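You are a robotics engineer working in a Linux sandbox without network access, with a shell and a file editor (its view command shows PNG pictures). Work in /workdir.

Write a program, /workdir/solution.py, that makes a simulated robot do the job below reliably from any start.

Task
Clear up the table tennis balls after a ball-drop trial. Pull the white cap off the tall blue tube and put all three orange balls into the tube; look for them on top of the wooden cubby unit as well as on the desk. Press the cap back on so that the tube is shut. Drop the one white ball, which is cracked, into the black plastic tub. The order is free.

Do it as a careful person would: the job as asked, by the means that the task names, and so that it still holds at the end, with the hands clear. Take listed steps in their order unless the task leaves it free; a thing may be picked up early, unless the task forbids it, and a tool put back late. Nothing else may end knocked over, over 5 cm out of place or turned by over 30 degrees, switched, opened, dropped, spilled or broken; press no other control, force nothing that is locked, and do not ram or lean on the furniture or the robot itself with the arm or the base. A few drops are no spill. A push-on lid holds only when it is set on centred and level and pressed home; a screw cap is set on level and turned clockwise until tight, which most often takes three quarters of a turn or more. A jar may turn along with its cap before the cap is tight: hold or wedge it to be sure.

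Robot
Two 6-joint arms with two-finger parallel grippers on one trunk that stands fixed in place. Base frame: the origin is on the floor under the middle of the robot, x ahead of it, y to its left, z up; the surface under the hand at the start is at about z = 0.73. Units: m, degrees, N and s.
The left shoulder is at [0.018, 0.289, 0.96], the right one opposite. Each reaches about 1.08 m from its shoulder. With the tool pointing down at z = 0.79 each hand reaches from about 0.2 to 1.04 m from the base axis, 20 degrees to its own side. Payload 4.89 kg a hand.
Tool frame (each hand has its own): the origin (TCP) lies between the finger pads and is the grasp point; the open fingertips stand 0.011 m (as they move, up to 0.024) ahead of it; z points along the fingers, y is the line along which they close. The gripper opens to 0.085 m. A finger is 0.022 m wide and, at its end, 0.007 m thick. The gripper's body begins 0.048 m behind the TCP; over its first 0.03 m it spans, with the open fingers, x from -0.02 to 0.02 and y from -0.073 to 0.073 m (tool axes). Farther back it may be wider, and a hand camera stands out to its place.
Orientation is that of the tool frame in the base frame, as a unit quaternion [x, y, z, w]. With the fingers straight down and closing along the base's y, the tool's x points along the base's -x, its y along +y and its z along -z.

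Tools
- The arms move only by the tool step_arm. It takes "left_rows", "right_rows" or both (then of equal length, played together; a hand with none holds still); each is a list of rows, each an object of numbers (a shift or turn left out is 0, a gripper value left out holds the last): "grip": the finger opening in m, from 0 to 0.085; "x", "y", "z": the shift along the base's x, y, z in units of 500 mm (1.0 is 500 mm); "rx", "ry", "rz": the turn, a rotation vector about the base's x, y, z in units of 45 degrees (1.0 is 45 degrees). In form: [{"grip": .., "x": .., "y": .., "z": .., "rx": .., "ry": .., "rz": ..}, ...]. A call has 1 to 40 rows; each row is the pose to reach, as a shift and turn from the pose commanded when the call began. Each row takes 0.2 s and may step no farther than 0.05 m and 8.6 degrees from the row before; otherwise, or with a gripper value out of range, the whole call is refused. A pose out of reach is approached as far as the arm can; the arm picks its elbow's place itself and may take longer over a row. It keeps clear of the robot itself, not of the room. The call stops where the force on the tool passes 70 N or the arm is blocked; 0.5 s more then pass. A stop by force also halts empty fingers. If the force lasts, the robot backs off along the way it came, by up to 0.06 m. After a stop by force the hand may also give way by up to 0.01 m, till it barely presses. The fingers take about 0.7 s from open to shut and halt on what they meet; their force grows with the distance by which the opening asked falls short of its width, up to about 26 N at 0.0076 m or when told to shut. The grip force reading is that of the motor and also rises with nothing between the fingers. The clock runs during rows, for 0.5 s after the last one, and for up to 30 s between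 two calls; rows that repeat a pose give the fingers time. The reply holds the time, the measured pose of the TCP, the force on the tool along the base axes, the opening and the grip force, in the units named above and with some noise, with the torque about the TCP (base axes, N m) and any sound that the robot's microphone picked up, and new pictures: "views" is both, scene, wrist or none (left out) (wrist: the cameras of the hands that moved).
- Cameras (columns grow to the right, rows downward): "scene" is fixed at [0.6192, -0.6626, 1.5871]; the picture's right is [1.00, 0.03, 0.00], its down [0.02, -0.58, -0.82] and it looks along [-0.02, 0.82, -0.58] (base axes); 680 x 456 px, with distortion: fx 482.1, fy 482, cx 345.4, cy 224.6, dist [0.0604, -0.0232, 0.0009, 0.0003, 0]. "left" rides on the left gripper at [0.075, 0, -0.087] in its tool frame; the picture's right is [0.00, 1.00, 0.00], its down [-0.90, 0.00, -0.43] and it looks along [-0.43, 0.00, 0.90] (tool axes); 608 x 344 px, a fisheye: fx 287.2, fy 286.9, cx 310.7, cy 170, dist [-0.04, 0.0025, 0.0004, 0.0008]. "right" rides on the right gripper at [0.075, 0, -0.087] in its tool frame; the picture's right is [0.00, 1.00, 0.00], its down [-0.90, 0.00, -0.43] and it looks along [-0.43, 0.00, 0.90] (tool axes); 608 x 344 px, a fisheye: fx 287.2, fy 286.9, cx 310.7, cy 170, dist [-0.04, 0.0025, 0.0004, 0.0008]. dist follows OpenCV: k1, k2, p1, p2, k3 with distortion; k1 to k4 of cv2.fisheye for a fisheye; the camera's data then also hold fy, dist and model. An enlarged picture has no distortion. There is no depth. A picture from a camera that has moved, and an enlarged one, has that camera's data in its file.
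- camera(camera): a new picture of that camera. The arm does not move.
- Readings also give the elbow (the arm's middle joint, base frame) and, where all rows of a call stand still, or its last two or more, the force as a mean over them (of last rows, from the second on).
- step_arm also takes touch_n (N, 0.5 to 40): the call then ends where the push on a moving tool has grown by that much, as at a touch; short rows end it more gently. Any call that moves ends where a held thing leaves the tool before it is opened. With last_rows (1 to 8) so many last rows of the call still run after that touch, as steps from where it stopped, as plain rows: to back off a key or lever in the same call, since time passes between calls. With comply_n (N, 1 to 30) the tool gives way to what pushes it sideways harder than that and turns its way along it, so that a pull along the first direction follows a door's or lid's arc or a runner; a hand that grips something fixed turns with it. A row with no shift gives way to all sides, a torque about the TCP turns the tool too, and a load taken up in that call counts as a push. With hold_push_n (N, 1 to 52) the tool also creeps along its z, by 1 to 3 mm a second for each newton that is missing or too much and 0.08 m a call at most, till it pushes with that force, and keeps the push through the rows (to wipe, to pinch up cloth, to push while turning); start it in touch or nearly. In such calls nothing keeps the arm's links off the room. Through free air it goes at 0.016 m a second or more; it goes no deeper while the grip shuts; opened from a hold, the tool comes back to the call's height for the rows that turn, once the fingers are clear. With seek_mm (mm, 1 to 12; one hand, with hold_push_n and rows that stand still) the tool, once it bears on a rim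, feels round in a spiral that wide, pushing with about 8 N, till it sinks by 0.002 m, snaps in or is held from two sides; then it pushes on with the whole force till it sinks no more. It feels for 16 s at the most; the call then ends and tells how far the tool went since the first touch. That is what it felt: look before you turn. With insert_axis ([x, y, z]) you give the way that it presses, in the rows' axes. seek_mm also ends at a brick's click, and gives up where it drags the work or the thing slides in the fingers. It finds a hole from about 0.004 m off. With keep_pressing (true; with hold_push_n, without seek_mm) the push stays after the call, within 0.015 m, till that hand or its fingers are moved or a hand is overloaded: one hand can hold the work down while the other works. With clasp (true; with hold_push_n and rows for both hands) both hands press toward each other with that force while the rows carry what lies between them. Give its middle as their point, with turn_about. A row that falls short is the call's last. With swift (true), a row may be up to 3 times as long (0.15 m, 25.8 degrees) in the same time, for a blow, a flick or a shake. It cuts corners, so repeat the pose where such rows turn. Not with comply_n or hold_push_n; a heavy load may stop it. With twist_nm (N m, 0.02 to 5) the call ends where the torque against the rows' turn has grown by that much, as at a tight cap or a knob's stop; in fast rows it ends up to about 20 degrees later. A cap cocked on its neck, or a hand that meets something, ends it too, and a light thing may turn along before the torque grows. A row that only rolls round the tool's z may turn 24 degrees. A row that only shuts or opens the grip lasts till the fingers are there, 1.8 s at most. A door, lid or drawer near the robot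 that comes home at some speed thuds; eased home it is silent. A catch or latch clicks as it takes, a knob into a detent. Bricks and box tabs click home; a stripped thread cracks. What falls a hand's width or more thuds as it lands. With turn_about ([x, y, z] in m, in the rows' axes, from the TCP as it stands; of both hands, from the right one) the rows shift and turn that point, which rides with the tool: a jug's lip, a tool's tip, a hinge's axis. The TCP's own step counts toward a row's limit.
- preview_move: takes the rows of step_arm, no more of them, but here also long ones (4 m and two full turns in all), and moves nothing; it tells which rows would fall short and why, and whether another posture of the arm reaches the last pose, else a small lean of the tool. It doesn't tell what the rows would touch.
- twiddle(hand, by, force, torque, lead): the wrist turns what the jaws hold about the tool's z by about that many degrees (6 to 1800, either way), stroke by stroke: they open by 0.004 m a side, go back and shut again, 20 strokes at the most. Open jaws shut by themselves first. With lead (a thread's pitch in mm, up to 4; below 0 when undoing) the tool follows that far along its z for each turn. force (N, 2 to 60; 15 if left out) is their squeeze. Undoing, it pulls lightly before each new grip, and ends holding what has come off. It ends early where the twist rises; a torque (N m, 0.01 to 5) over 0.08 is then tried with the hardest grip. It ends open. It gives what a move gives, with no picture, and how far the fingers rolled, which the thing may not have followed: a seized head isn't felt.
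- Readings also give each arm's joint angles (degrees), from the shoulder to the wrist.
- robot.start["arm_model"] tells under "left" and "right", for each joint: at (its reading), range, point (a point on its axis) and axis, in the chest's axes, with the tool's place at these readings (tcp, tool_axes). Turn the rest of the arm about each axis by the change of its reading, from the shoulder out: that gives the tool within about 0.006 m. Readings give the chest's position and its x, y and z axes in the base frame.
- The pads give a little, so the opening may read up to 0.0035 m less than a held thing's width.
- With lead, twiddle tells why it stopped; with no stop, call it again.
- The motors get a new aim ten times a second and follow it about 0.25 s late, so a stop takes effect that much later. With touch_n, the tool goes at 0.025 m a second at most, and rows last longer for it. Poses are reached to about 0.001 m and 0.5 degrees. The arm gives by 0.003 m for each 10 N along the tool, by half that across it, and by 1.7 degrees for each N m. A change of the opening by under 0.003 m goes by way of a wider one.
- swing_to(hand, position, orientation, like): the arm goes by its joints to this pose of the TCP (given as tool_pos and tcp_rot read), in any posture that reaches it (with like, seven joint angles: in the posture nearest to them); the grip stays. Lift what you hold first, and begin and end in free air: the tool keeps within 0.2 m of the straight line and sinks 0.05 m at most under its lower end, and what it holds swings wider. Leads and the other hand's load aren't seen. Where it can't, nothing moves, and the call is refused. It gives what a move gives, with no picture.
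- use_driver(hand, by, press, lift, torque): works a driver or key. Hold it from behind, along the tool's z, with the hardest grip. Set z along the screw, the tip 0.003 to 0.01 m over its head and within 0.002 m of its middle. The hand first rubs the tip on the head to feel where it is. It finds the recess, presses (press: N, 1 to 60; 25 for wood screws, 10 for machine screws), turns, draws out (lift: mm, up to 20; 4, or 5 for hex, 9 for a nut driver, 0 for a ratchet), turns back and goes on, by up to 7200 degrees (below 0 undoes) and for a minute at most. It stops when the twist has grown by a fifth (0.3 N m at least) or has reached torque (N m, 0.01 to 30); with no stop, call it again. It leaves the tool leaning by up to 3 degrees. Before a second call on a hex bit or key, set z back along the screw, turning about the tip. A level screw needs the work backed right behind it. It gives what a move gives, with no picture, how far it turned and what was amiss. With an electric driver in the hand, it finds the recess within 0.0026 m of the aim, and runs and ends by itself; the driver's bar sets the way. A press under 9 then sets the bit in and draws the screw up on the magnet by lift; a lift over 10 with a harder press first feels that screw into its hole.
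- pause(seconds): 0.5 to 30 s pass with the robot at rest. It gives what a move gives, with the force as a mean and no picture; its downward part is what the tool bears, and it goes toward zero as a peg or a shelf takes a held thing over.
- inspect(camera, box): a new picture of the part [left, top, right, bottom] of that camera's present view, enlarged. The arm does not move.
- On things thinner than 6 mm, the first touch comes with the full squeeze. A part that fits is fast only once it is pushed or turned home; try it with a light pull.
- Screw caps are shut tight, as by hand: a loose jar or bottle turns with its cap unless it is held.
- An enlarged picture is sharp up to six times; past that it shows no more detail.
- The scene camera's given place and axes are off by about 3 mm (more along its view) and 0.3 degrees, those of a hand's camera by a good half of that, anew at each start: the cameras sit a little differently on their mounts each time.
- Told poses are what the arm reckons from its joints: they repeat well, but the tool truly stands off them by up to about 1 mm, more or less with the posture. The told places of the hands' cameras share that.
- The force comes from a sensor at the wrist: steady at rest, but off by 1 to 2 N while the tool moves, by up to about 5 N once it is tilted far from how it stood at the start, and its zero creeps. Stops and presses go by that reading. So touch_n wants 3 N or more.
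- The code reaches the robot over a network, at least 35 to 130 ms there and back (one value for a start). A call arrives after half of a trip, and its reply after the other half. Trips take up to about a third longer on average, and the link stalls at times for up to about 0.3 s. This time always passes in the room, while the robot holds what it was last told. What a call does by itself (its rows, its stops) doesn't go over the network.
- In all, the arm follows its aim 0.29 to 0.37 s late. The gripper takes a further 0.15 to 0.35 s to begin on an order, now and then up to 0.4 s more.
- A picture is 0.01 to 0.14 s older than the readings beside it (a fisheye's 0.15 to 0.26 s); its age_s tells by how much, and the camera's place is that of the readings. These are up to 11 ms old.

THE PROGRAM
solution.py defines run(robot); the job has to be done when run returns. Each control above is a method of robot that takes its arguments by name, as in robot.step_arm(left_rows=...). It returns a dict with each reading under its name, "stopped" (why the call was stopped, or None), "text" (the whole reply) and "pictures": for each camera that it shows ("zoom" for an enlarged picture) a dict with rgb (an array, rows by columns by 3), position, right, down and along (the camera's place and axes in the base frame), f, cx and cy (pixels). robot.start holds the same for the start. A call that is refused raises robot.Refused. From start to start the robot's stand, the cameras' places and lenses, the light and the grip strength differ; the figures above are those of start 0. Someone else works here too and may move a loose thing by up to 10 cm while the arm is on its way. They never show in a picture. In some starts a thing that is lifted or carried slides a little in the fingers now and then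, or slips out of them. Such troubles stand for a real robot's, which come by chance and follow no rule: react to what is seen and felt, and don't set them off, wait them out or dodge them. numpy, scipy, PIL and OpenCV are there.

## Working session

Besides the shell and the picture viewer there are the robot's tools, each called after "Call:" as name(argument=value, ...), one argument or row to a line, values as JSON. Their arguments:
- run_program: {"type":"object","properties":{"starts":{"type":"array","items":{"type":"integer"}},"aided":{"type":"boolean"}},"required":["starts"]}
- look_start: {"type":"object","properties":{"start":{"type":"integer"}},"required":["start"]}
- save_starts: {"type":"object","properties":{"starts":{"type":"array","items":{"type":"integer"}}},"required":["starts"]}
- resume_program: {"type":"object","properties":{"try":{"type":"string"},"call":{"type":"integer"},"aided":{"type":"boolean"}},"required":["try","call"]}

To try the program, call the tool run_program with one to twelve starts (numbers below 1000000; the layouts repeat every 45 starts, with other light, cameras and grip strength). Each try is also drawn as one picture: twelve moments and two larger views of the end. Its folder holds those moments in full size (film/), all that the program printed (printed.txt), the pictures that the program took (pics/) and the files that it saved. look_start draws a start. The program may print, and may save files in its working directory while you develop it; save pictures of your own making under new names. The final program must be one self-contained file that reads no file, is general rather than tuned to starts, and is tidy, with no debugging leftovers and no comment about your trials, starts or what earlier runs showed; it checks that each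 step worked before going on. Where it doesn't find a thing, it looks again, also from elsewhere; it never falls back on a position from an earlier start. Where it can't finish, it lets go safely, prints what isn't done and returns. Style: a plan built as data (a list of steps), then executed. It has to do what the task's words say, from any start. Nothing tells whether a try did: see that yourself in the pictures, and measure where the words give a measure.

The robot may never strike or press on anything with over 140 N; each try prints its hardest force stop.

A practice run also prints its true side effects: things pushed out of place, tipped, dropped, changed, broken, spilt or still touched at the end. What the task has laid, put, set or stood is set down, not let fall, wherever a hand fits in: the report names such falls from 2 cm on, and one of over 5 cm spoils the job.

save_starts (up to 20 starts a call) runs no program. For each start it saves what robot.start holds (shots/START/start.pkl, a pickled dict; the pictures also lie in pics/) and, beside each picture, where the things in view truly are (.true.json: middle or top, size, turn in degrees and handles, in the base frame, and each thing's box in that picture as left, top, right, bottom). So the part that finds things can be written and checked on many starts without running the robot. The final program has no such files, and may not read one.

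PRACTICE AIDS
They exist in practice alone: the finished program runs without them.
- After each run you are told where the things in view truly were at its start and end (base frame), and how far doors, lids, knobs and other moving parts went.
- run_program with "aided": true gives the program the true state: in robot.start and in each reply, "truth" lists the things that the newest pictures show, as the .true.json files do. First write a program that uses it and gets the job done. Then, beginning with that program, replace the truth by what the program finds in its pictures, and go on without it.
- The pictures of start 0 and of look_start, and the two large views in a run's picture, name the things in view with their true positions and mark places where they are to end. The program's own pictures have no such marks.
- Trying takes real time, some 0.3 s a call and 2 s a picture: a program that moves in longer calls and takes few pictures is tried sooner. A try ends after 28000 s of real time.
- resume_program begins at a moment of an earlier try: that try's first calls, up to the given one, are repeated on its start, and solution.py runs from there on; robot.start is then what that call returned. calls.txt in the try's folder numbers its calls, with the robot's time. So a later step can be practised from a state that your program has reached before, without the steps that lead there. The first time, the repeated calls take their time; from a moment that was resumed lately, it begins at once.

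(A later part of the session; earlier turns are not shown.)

Call:
run_program(
  starts=[45,146,247,3348,4449,55550,6651,77752,8853,99954,101055,211156],
  aided=false,
)

```text
start 45: the program ran to its end; ended at 248 s after 163 calls; force stops 0; side effects: none; picture: runs/026_start45/film.png
truly, at the start (base frame, m): ball tube middle [0.55, -0.12, 0.797], turned 180.0 degrees; table tennis ball middle [0.992, 0.13, 1.046], turned 44.0 degrees; table tennis ball middle [0.62, 0.085, 0.754], turned -15.0 degrees; table tennis ball middle [0.635, 0.02, 0.754], turned 179.0 degrees; cracked ball middle [0.696, 0.003, 0.751], turned -83.0 degrees; plastic tub middle [0.867, 0.212, 0.956], turned 180.0 degrees; ball tube cap middle [0.55, -0.12, 0.868], turned 180.0 degrees
truly, at the end (base frame, m): ball tube middle [0.55, -0.12, 0.797], turned -180.0 degrees; plastic tub middle [0.867, 0.212, 0.956], turned 180.0 degrees; ball tube cap middle [0.55, -0.12, 0.868], turned -180.0 degrees; usb stick middle [0.636, -0.125, 0.734], turned -110.0 degrees; gamepad plug middle [0.723, -0.361, 0.742], turned 13.0 degrees; ball tray middle [0.66, 0.07, 0.746], turned 180.0 degrees
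truly, parts that move: glue gun trigger slides from 0 (shut) to 7 (open) mm: -0 at the start, -0 to -0 on the way, -0 at the end; space bar slides from 0 (shut) to 1 (open) mm: -0 at the start, -0 to -0 on the way, -0 at the end
The job is done.

start 146: the program ran to its end; ended at 247 s after 163 calls; force stops 0; side effects: none; picture: runs/026_start146/film.png
truly, at the start (base frame, m): ball tube middle [0.5, -0.12, 0.797], turned 180.0 degrees; table tennis ball middle [0.942, 0.13, 1.046], turned 44.0 degrees; table tennis ball middle [0.57, 0.085, 0.754], turned -15.0 degrees; table tennis ball middle [0.585, 0.02, 0.754], turned 179.0 degrees; cracked ball middle [0.646, 0.003, 0.751], turned -83.0 degrees; plastic tub middle [0.817, 0.212, 0.956], turned 180.0 degrees; ball tube cap middle [0.5, -0.12, 0.868], turned 180.0 degrees
truly, at the end (base frame, m): ball tube middle [0.5, -0.12, 0.797], turned -180.0 degrees; plastic tub middle [0.817, 0.212, 0.956], turned 180.0 degrees; ball tube cap middle [0.5, -0.12, 0.868], turned 180.0 degrees; usb stick middle [0.586, -0.125, 0.734], turned -110.0 degrees; gamepad plug middle [0.673, -0.361, 0.742], turned 13.0 degrees; ball tray middle [0.61, 0.07, 0.746], turned -180.0 degrees; wooden riser middle [0.817, 0.212, 0.809], turned 180.0 degrees
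truly, parts that move: space bar slides from 0 (shut) to 1 (open) mm: -0 at the start, -0 to -0 on the way, -0 at the end
The job is done.

start 247: the program ran to its end; ended at 248 s after 163 calls; force stops 0; side effects: none; picture: runs/026_start247/film.png
truly, at the start (base frame, m): ball tube middle [0.5, -0.07, 0.797], turned 180.0 degrees; table tennis ball middle [0.942, 0.18, 1.046], turned 44.0 degrees; table tennis ball middle [0.57, 0.135, 0.754], turned -15.0 degrees; table tennis ball middle [0.585, 0.07, 0.754], turned 179.0 degrees; cracked ball middle [0.646, 0.053, 0.751], turned -83.0 degrees; plastic tub middle [0.817, 0.262, 0.956], turned 180.0 degrees; ball tube cap middle [0.5, -0.07, 0.868], turned 180.0 degrees
truly, at the end (base frame, m): ball tube middle [0.5, -0.07, 0.797], turned 180.0 degrees; cracked ball middle [0.827, 0.262, 0.908], turned -32.0 degrees; plastic tub middle [0.817, 0.262, 0.956], turned 180.0 degrees; ball tube cap middle [0.5, -0.07, 0.868], turned -180.0 degrees; usb stick middle [0.586, -0.075, 0.734], turned -110.0 degrees; gamepad plug middle [0.673, -0.311, 0.742], turned 13.0 degrees; ball tray middle [0.61, 0.119, 0.746], turned 180.0 degrees; wooden riser middle [0.817, 0.262, 0.809], turned 180.0 degrees
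truly, parts that move: space bar slides from 0 (shut) to 1 (open) mm: -0 at the start, -0 to -0 on the way, -0 at the end
The job is done.

start 3348: the program ran to its end; ended at 252 s after 163 calls; force stops 0; side effects: none; picture: runs/026_start3348/film.png
truly, at the start (base frame, m): ball tube middle [0.55, -0.12, 0.797], turned 180.0 degrees; table tennis ball middle [0.992, 0.13, 1.046], turned 44.0 degrees; table tennis ball middle [0.62, 0.085, 0.754], turned -15.0 degrees; table tennis ball middle [0.635, 0.02, 0.754], turned 179.0 degrees; cracked ball middle [0.696, 0.003, 0.751], turned -83.0 degrees; plastic tub middle [0.867, 0.212, 0.956], turned 180.0 degrees
truly, at the end (base frame, m): ball tube middle [0.551, -0.12, 0.797], turned -180.0 degrees; plastic tub middle [0.867, 0.212, 0.956], turned 180.0 degrees; ball tube cap middle [0.551, -0.12, 0.868], turned -180.0 degrees; usb stick middle [0.636, -0.125, 0.734], turned -110.0 degrees; gamepad plug middle [0.723, -0.361, 0.742], turned 13.0 degrees; ball tray middle [0.66, 0.07, 0.746], turned 180.0 degrees
truly, parts that move: glue gun power button slides from 0 (shut) to 2 (open) mm: -0 at the start, -0 to -0 on the way, -0 at the end; space bar slides from 0 (shut) to 1 (open) mm: -0 at the start, -0 to -0 on the way, -0 at the end
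The job is done.

start 4449: the program ran to its end; ended at 245 s after 163 calls; force stops 0; side effects: none; picture: runs/026_start4449/film.png
truly, at the start (base frame, m): ball tube middle [0.5, -0.12, 0.797], turned -180.0 degrees; table tennis ball middle [0.942, 0.13, 1.046], turned 44.0 degrees; table tennis ball middle [0.57, 0.085, 0.754], turned -15.0 degrees; table tennis ball middle [0.585, 0.02, 0.754], turned 179.0 degrees; cracked ball middle [0.646, 0.003, 0.751], turned -83.0 degrees; plastic tub middle [0.817, 0.212, 0.956], turned -180.0 degrees
truly, at the end (base frame, m): ball tube middle [0.5, -0.12, 0.797], turned -180.0 degrees; plastic tub middle [0.817, 0.212, 0.956], turned -180.0 degrees; ball tube cap middle [0.5, -0.12, 0.868], turned -180.0 degrees; usb stick middle [0.586, -0.125, 0.734], turned -110.0 degrees; gamepad plug middle [0.673, -0.361, 0.742], turned 13.0 degrees; ball tray middle [0.61, 0.07, 0.746], turned -180.0 degrees; wooden riser middle [0.817, 0.212, 0.809], turned -180.0 degrees
The job is done.

start 55550: the program ran to its end; ended at 326 s after 215 calls; force stops 0; side effects: none; picture: runs/026_start55550/film.png
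truly, at the start (base frame, m): ball tube middle [0.5, -0.12, 0.797], turned 180.0 degrees; table tennis ball middle [0.942, 0.13, 1.046], turned 44.0 degrees; table tennis ball middle [0.57, 0.085, 0.754], turned -15.0 degrees; table tennis ball middle [0.585, 0.02, 0.754], turned 179.0 degrees; cracked ball middle [0.646, 0.003, 0.751], turned -83.0 degrees; plastic tub middle [0.817, 0.212, 0.956], turned 180.0 degrees; ball tube cap middle [0.5, -0.12, 0.868], turned 180.0 degrees
truly, at the end (base frame, m): ball tube middle [0.5, -0.121, 0.797], turned -180.0 degrees; table tennis ball middle [0.499, -0.12, 0.834], turned 174.0 degrees; plastic tub middle [0.817, 0.212, 0.956], turned 180.0 degrees; usb stick middle [0.586, -0.125, 0.734], turned -110.0 degrees; ball tube cap middle [0.433, 0.041, 0.758], turned 90.0 degrees; gamepad plug middle [0.673, -0.361, 0.742], turned 13.0 degrees; ball tray middle [0.61, 0.07, 0.746], turned -180.0 degrees; wooden riser middle [0.817, 0.212, 0.809], turned 180.0 degrees
truly, parts that move: glue gun trigger slides from 0 (shut) to 7 (open) mm: -0 at the start, -0 to -0 on the way, -0 at the end; glue gun power button slides from 0 (shut) to 2 (open) mm: -0 at the start, -0 to -0 on the way, -0 at the end; space bar slides from 0 (shut) to 1 (open) mm: -0 at the start, -0 to -0 on the way, -0 at the end
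Trying to stand the cap on the desk: the left hand stopped in row 7 (left hand): the held thing left the tool; the commanded pose is now the measured one
Trying to press the cap back on: no cap could be taken where one was expected
Trying to press the cap back on: there is no room for the hand
Trying to press the cap back on: something is in the way of the cap
Trying to press the cap back on: there is no room for the hand
Trying to press the cap back on: no cap could be taken where one was expected
Trying to press the cap back on: there is no room for the hand
Trying to press the cap back on: something is in the way of the cap
Trying to press the cap back on: there is no room for the hand
Not done: press the cap back on

start 6651: the program ran to its end; ended at 282 s after 179 calls; force stops 0; side effects: none; picture: runs/026_start6651/film.png
truly, at the start (base frame, m): ball tube middle [0.5, -0.12, 0.797], turned 180.0 degrees; table tennis ball middle [0.942, 0.13, 1.046], turned 44.0 degrees; table tennis ball middle [0.57, 0.085, 0.754], turned -15.0 degrees; table tennis ball middle [0.585, 0.02, 0.754], turned 179.0 degrees; cracked ball middle [0.646, 0.003, 0.751], turned -83.0 degrees; plastic tub middle [0.817, 0.212, 0.956], turned 180.0 degrees
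truly, at the end (base frame, m): ball tube middle [0.5, -0.12, 0.797], turned -180.0 degrees; plastic tub middle [0.817, 0.212, 0.956], turned 180.0 degrees; ball tube cap middle [0.5, -0.12, 0.868], turned 180.0 degrees; usb stick middle [0.586, -0.125, 0.734], turned -110.0 degrees; gamepad plug middle [0.673, -0.361, 0.742], turned 13.0 degrees; ball tray middle [0.61, 0.07, 0.746], turned 180.0 degrees; wooden riser middle [0.817, 0.212, 0.809], turned 180.0 degrees
truly, parts that move: glue gun power button slides from 0 (shut) to 2 (open) mm: -0 at the start, -0 to -0 on the way, -0 at the end; space bar slides from 0 (shut) to 1 (open) mm: -0 at the start, -0 to -0 on the way, -0 at the end
The job is done.

start 77752: the program ran to its end; ended at 254 s after 163 calls; force stops 0; side effects: none; picture: runs/026_start77752/film.png
truly, at the start (base frame, m): ball tube middle [0.5, -0.12, 0.797], turned 180.0 degrees; table tennis ball middle [0.942, 0.13, 1.046], turned 44.0 degrees; table tennis ball middle [0.57, 0.085, 0.754], turned -15.0 degrees; table tennis ball middle [0.585, 0.02, 0.754], turned 179.0 degrees; cracked ball middle [0.646, 0.003, 0.751], turned -83.0 degrees; plastic tub middle [0.817, 0.212, 0.956], turned 180.0 degrees; ball tube cap middle [0.5, -0.12, 0.868], turned 180.0 degrees
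truly, at the end (base frame, m): ball tube middle [0.5, -0.12, 0.797], turned 180.0 degrees; cracked ball middle [0.821, 0.218, 0.909], turned -29.0 degrees; plastic tub middle [0.817, 0.212, 0.956], turned 180.0 degrees; ball tube cap middle [0.5, -0.12, 0.868], turned -180.0 degrees; usb stick middle [0.586, -0.125, 0.734], turned -110.0 degrees; gamepad plug middle [0.673, -0.361, 0.742], turned 13.0 degrees; ball tray middle [0.61, 0.07, 0.746], turned -180.0 degrees; wooden riser middle [0.817, 0.212, 0.809], turned 180.0 degrees
truly, parts that move: space bar slides from 0 (shut) to 1 (open) mm: -0 at the start, -0 to -0 on the way, -0 at the end
The job is done.

start 8853: the program ran to its end; ended at 244 s after 163 calls; force stops 0; side effects: none; picture: runs/026_start8853/film.png
truly, at the start (base frame, m): ball tube middle [0.5, -0.12, 0.797], turned -180.0 degrees; table tennis ball middle [0.942, 0.13, 1.046], turned 44.0 degrees; table tennis ball middle [0.57, 0.085, 0.754], turned -15.0 degrees; table tennis ball middle [0.585, 0.02, 0.754], turned 179.0 degrees; cracked ball middle [0.646, 0.003, 0.751], turned -83.0 degrees; plastic tub middle [0.817, 0.212, 0.956], turned -180.0 degrees; ball tube cap middle [0.5, -0.12, 0.868], turned -180.0 degrees
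truly, at the end (base frame, m): ball tube middle [0.5, -0.119, 0.797], turned -180.0 degrees; plastic tub middle [0.817, 0.212, 0.956], turned -180.0 degrees; ball tube cap middle [0.5, -0.119, 0.868], turned -172.0 degrees; usb stick middle [0.586, -0.125, 0.734], turned -110.0 degrees; gamepad plug middle [0.673, -0.361, 0.742], turned 13.0 degrees; ball tray middle [0.61, 0.07, 0.746], turned -180.0 degrees; wooden riser middle [0.817, 0.212, 0.809], turned -180.0 degrees
truly, parts that move: glue gun trigger slides from 0 (shut) to 7 (open) mm: -0 at the start, -0 to -0 on the way, -0 at the end; space bar slides from 0 (shut) to 1 (open) mm: -0 at the start, -0 to -0 on the way, -0 at the end
The job is done.

start 99954: the program ran to its end; ended at 245 s after 163 calls; force stops 0; side effects: none; picture: runs/026_start99954/film.png
truly, at the start (base frame, m): ball tube middle [0.55, -0.12, 0.797], turned -180.0 degrees; table tennis ball middle [0.992, 0.13, 1.046], turned 44.0 degrees; table tennis ball middle [0.62, 0.085, 0.754], turned -15.0 degrees; table tennis ball middle [0.635, 0.02, 0.754], turned 179.0 degrees; cracked ball middle [0.696, 0.003, 0.751], turned -83.0 degrees; plastic tub middle [0.867, 0.212, 0.956], turned -180.0 degrees
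truly, at the end (base frame, m): ball tube middle [0.551, -0.12, 0.797], turned -180.0 degrees; plastic tub middle [0.867, 0.212, 0.956], turned -180.0 degrees; ball tube cap middle [0.551, -0.12, 0.868], turned -180.0 degrees; usb stick middle [0.636, -0.125, 0.734], turned -110.0 degrees; gamepad plug middle [0.723, -0.361, 0.742], turned 13.0 degrees; ball tray middle [0.66, 0.07, 0.746], turned -180.0 degrees
The job is done.

start 101055: the program ran to its end; ended at 259 s after 172 calls; force stops 0; side effects: none; picture: runs/026_start101055/film.png
truly, at the start (base frame, m): ball tube middle [0.5, -0.12, 0.797], turned -180.0 degrees; table tennis ball middle [0.942, 0.13, 1.046], turned 44.0 degrees; table tennis ball middle [0.57, 0.085, 0.754], turned -15.0 degrees; table tennis ball middle [0.585, 0.02, 0.754], turned 179.0 degrees; cracked ball middle [0.646, 0.003, 0.751], turned -83.0 degrees; plastic tub middle [0.817, 0.212, 0.956], turned -180.0 degrees
truly, at the end (base frame, m): ball tube middle [0.5, -0.12, 0.797], turned -180.0 degrees; cracked ball middle [0.826, 0.214, 0.908], turned -27.0 degrees; plastic tub middle [0.817, 0.212, 0.956], turned -180.0 degrees; ball tube cap middle [0.5, -0.12, 0.868], turned 180.0 degrees; usb stick middle [0.586, -0.125, 0.734], turned -110.0 degrees; gamepad plug middle [0.673, -0.361, 0.742], turned 13.0 degrees; ball tray middle [0.61, 0.07, 0.746], turned -180.0 degrees; wooden riser middle [0.817, 0.212, 0.809], turned -180.0 degrees
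truly, parts that move: glue gun power button slides from 0 (shut) to 2 (open) mm: -0 at the start, -0 to -0 on the way, -0 at the end; space bar slides from 0 (shut) to 1 (open) mm: -0 at the start, -0 to -0 on the way, -0 at the end
The job is done.

start 211156: the program ran to its end; ended at 255 s after 163 calls; force stops 0; side effects: none; picture: runs/026_start211156/film.png
truly, at the start (base frame, m): ball tube middle [0.5, -0.07, 0.797], turned 180.0 degrees; table tennis ball middle [0.942, 0.18, 1.046], turned 44.0 degrees; table tennis ball middle [0.57, 0.135, 0.754], turned -15.0 degrees; table tennis ball middle [0.585, 0.07, 0.754], turned 179.0 degrees; cracked ball middle [0.646, 0.053, 0.751], turned -83.0 degrees; plastic tub middle [0.817, 0.262, 0.956], turned 180.0 degrees; ball tube cap middle [0.5, -0.07, 0.868], turned 180.0 degrees
truly, at the end (base frame, m): ball tube middle [0.5, -0.07, 0.797], turned 180.0 degrees; cracked ball middle [0.814, 0.267, 0.909], turned -40.0 degrees; plastic tub middle [0.817, 0.262, 0.956], turned 180.0 degrees; ball tube cap middle [0.5, -0.07, 0.868], turned 179.0 degrees; usb stick middle [0.586, -0.075, 0.734], turned -110.0 degrees; gamepad plug middle [0.673, -0.311, 0.742], turned 13.0 degrees; ball tray middle [0.61, 0.12, 0.746], turned 180.0 degrees; wooden riser middle [0.817, 0.262, 0.809], turned 180.0 degrees
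truly, parts that move: space bar slides from 0 (shut) to 1 (open) mm: -0 at the start, -0 to -0 on the way, -0 at the end
The job is done.
```

```bash
cd /workdir && python3 dev/verify.py 'runs/026_*' dev/v026.png; cat runs/026_start55550/calls.txt | cut -c1-170 | sed -n 1,220p; ls runs/026_start55550/pics | grep png | tr '\n' ' '; cat runs/026_start6651/printed.txt; cat runs/026_start101055/printed.txt
```

```text
1 2.0 s step_arm
2 3.9 s step_arm
3 5.0 s pause
4 5.1 s camera
5 6.9 s step_arm
6 8.0 s pause
7 8.2 s camera
8 10.5 s step_arm
9 11.6 s pause
10 11.8 s camera
11 20.1 s step_arm
12 23.7 s step_arm
13 24.8 s pause
14 24.9 s camera
15 27.8 s step_arm
16 33.3 s step_arm
17 34.4 s pause
18 34.5 s camera
19 35.5 s step_arm
20 37.5 s step_arm
21 39.0 s step_arm
22 40.3 s step_arm
23 44.2 s step_arm
24 45.3 s pause
25 45.4 s camera
26 46.8 s step_arm
27 47.9 s pause
28 48.0 s camera
29 52.4 s step_arm
30 53.7 s step_arm
31 55.9 s step_arm
32 57.0 s pause
33 57.1 s camera
34 59.4 s step_arm
35 61.7 s step_arm
36 62.9 s pause
37 63.0 s camera
38 66.5 s swing_to
39 67.6 s pause
40 67.7 s camera
41 69.7 s step_arm
42 70.8 s pause
43 71.0 s camera
44 73.2 s step_arm
45 74.3 s pause
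46 74.5 s camera
47 76.7 s step_arm
48 79.6 s step_arm
49 80.7 s pause
50 80.8 s camera
51 82.0 s pause
52 82.1 s camera
53 84.5 s step_arm
54 86.6 s step_arm
55 89.1 s step_arm
56 90.2 s pause
57 90.3 s camera
58 91.5 s pause
59 91.6 s camera
60 93.9 s step_arm
61 95.0 s pause
62 95.2 s camera
63 97.5 s step_arm
64 100.2 s pause
65 101.3 s pause
66 101.4 s camera
67 103.2 s step_arm
68 104.5 s step_arm
69 106.2 s step_arm
70 107.3 s pause
71 107.5 s camera
72 110.2 s step_arm
73 115.7 s step_arm
74 116.8 s pause
75 117.0 s camera
76 117.9 s step_arm
77 119.8 s step_arm
78 121.2 s step_arm
79 122.5 s step_arm
80 125.2 s step_arm
81 126.3 s pause
82 126.4 s camera
83 127.4 s step_arm
84 128.9 s step_arm
85 130.2 s step_arm
86 131.7 s step_arm
87 132.8 s pause
88 132.9 s camera
89 134.9 s step_arm
90 136.1 s pause
91 136.2 s camera
92 138.8 s step_arm
93 144.3 s step_arm
94 145.6 s pause
95 145.7 s camera
96 146.7 s step_arm
97 148.6 s step_arm
98 149.9 s step_arm
99 151.2 s step_arm
100 153.7 s step_arm
101 154.8 s pause
102 155.0 s camera
103 155.9 s step_arm
104 157.4 s step_arm
105 158.9 s step_arm
106 160.6 s step_arm
107 161.8 s pause
108 161.9 s camera
109 167.2 s step_arm
110 168.4 s pause
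111 168.5 s camera
112 170.0 s step_arm
113 175.6 s step_arm
114 176.7 s pause
115 176.8 s camera
116 177.8 s step_arm
117 179.7 s step_arm
118 181.0 s step_arm
119 182.3 s step_arm
120 187.6 s step_arm
121 188.8 s pause
122 188.9 s camera
123 189.8 s step_arm
124 191.3 s step_arm
125 192.7 s step_arm
126 194.2 s step_arm
127 195.3 s pause
128 195.4 s camera
129 196.6 s pause
130 196.7 s camera
131 198.3 s step_arm
132 200.4 s step_arm
133 201.5 s pause
134 201.6 s camera
135 205.3 s pause
136 206.4 s pause
137 206.6 s camera
138 209.3 s step_arm
139 210.4 s pause
140 210.6 s camera
141 212.4 s step_arm
142 213.5 s pause
143 213.7 s camera
144 216.0 s step_arm
145 217.1 s pause
146 217.2 s camera
147 217.4 s camera
148 222.3 s pause
149 223.5 s pause
150 223.6 s camera
151 226.4 s step_arm
152 227.5 s pause
153 227.6 s camera
154 230.8 s step_arm
155 235.7 s step_arm
156 238.3 s pause
157 239.4 s pause
158 239.6 s camera
159 244.1 s step_arm
160 245.2 s pause
161 245.3 s camera
162 247.1 s step_arm
163 248.2 s pause
164 248.3 s camera
165 250.6 s step_arm
166 251.8 s pause
167 251.9 s camera
168 252.0 s camera
169 256.9 s pause
170 258.0 s pause
171 258.1 s camera
172 260.3 s step_arm
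173 261.4 s pause
174 261.5 s camera
175 265.2 s pause
176 266.3 s pause
177 266.4 s camera
178 269.3 s step_arm
179 270.4 s pause
180 270.5 s camera
181 272.2 s step_arm
182 273.4 s pause
183 273.5 s camera
184 275.8 s step_arm
185 276.9 s pause
186 277.1 s camera
187 277.2 s camera
188 281.9 s pause
189 283.0 s pause
190 283.2 s camera
191 286.0 s step_arm
192 287.1 s pause
193 287.2 s camera
194 290.5 s step_arm
195 295.4 s step_arm
196 298.1 s pause
197 299.2 s pause
198 299.3 s camera
199 303.8 s step_arm
200 304.9 s pause
201 305.1 s camera
202 307.0 s step_arm
203 308.1 s pause
204 308.2 s camera
205 310.6 s step_arm
206 311.7 s pause
207 311.8 s camera
208 312.0 s camera
209 316.6 s pause
210 318.8 s step_arm
211 320.1 s step_arm
212 321.4 s step_arm
213 324.9 s step_arm
214 326.0 s pause
215 326.1 s camera
000_left.png 000_right.png 000_scene.png 005_left.png 008_left.png 012_left.png 017_left.png 023_left.png 032_left.png 035_left.png 041_left.png 046_left.png 050_right.png 053_right.png 057_right.png 062_left.png 064_right.png 070_right.png 072_right.png 076_left.png 081_right.png 087_left.png 093_left.png 101_left.png 108_left.png 111_left.png 116_left.png 124_left.png 130_left.png 134_left.png 139_left.png 147_left.png 153_left.png 155_right.png 160_left.png 163_right.png 167_left.png 170_left.png 173_left.png 174_scene.png 177_right.png 180_left.png 186_right.png 190_left.png 193_left.png 196_left.png 197_scene.png 200_right.png 203_left.png 207_right.png 210_left.png 213_left.png 216_left.png 217_scene.png 220_right.png 223_left.png 229_right.png 232_left.png 235_left.png 239_left.png 240_scene.png 247_right.png The job is done.
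The job is done.
```

View /workdir/runs/026_start55550/film.png

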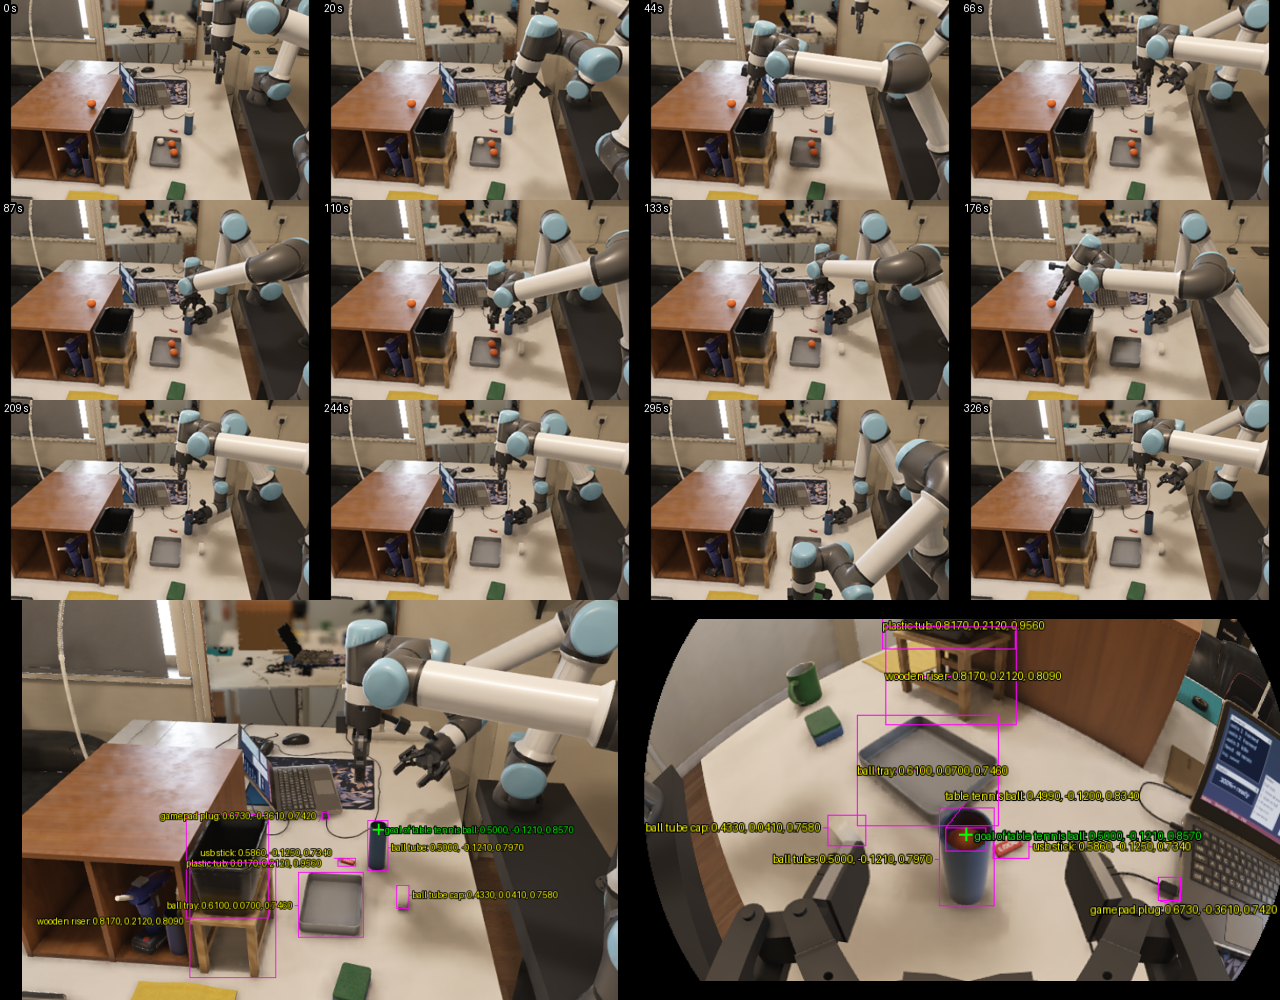

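```bash
cd /workdir && ls src dev && wc -l src/*.py && python3 - <<'E'
import cv2,numpy as np
d='runs/026_start55550/pics/'
fs=['070_right','072_right','076_left','081_right','087_left','160_left','167_left','170_left','173_left','180_left','186_right','190_left']
ims=[]
for f in fs:
    im=cv2.imread(d+f+'.png'); cv2.putText(im,f,(3,14),0,0.5,(0,255,255),1); ims.append(im)
cv2.imwrite('dev/t1.png',np.vstack([np.hstack(ims[i:i+3]) for i in range(0,12,3)]))
E
```

```text
dev:
build.py
coll.py
common.py
dist.py
e1.py
e2.py
e3.py
e4.py
e5.py
e6.py
inj.py
kin.py
lib.py
log.py
m1.png
m2.png
m3.png
mkinj.sh
model.py
mont.py
mounts.pkl
mr.py
scen.py
scen.txt
slides.py
solution_014.py
solution_026.py
src_014
src_024
startmap.py
t1.py
t10.py
t11.py
t12.py
t13.py
t14.py
t15.py
t16.py
t17.py
t18.py
t19.py
t2.py
t20.py
t21.py
t22.py
t23.py
t24.py
t25.py
t26.py
t27.py
t28.py
t29.py
t3.py
t30.py
t31.py
t32.py
t33.py
t34.py
t35.py
t36.pkl
t36.py
t37.py
t4.py
t5.py
t6.py
t7.py
t8.py
t9.py
tab.py
v014.png
v025.png
v026.png
verify.py
wrap.py

src:
a_head.py
b1_view.py
b2_things.py
b3_things.py
c_arm.py
d_job.py
   84 src/a_head.py
  290 src/b1_view.py
  170 src/b2_things.py
  118 src/b3_things.py
  213 src/c_arm.py
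  551 src/d_job.py
 1426 total
```

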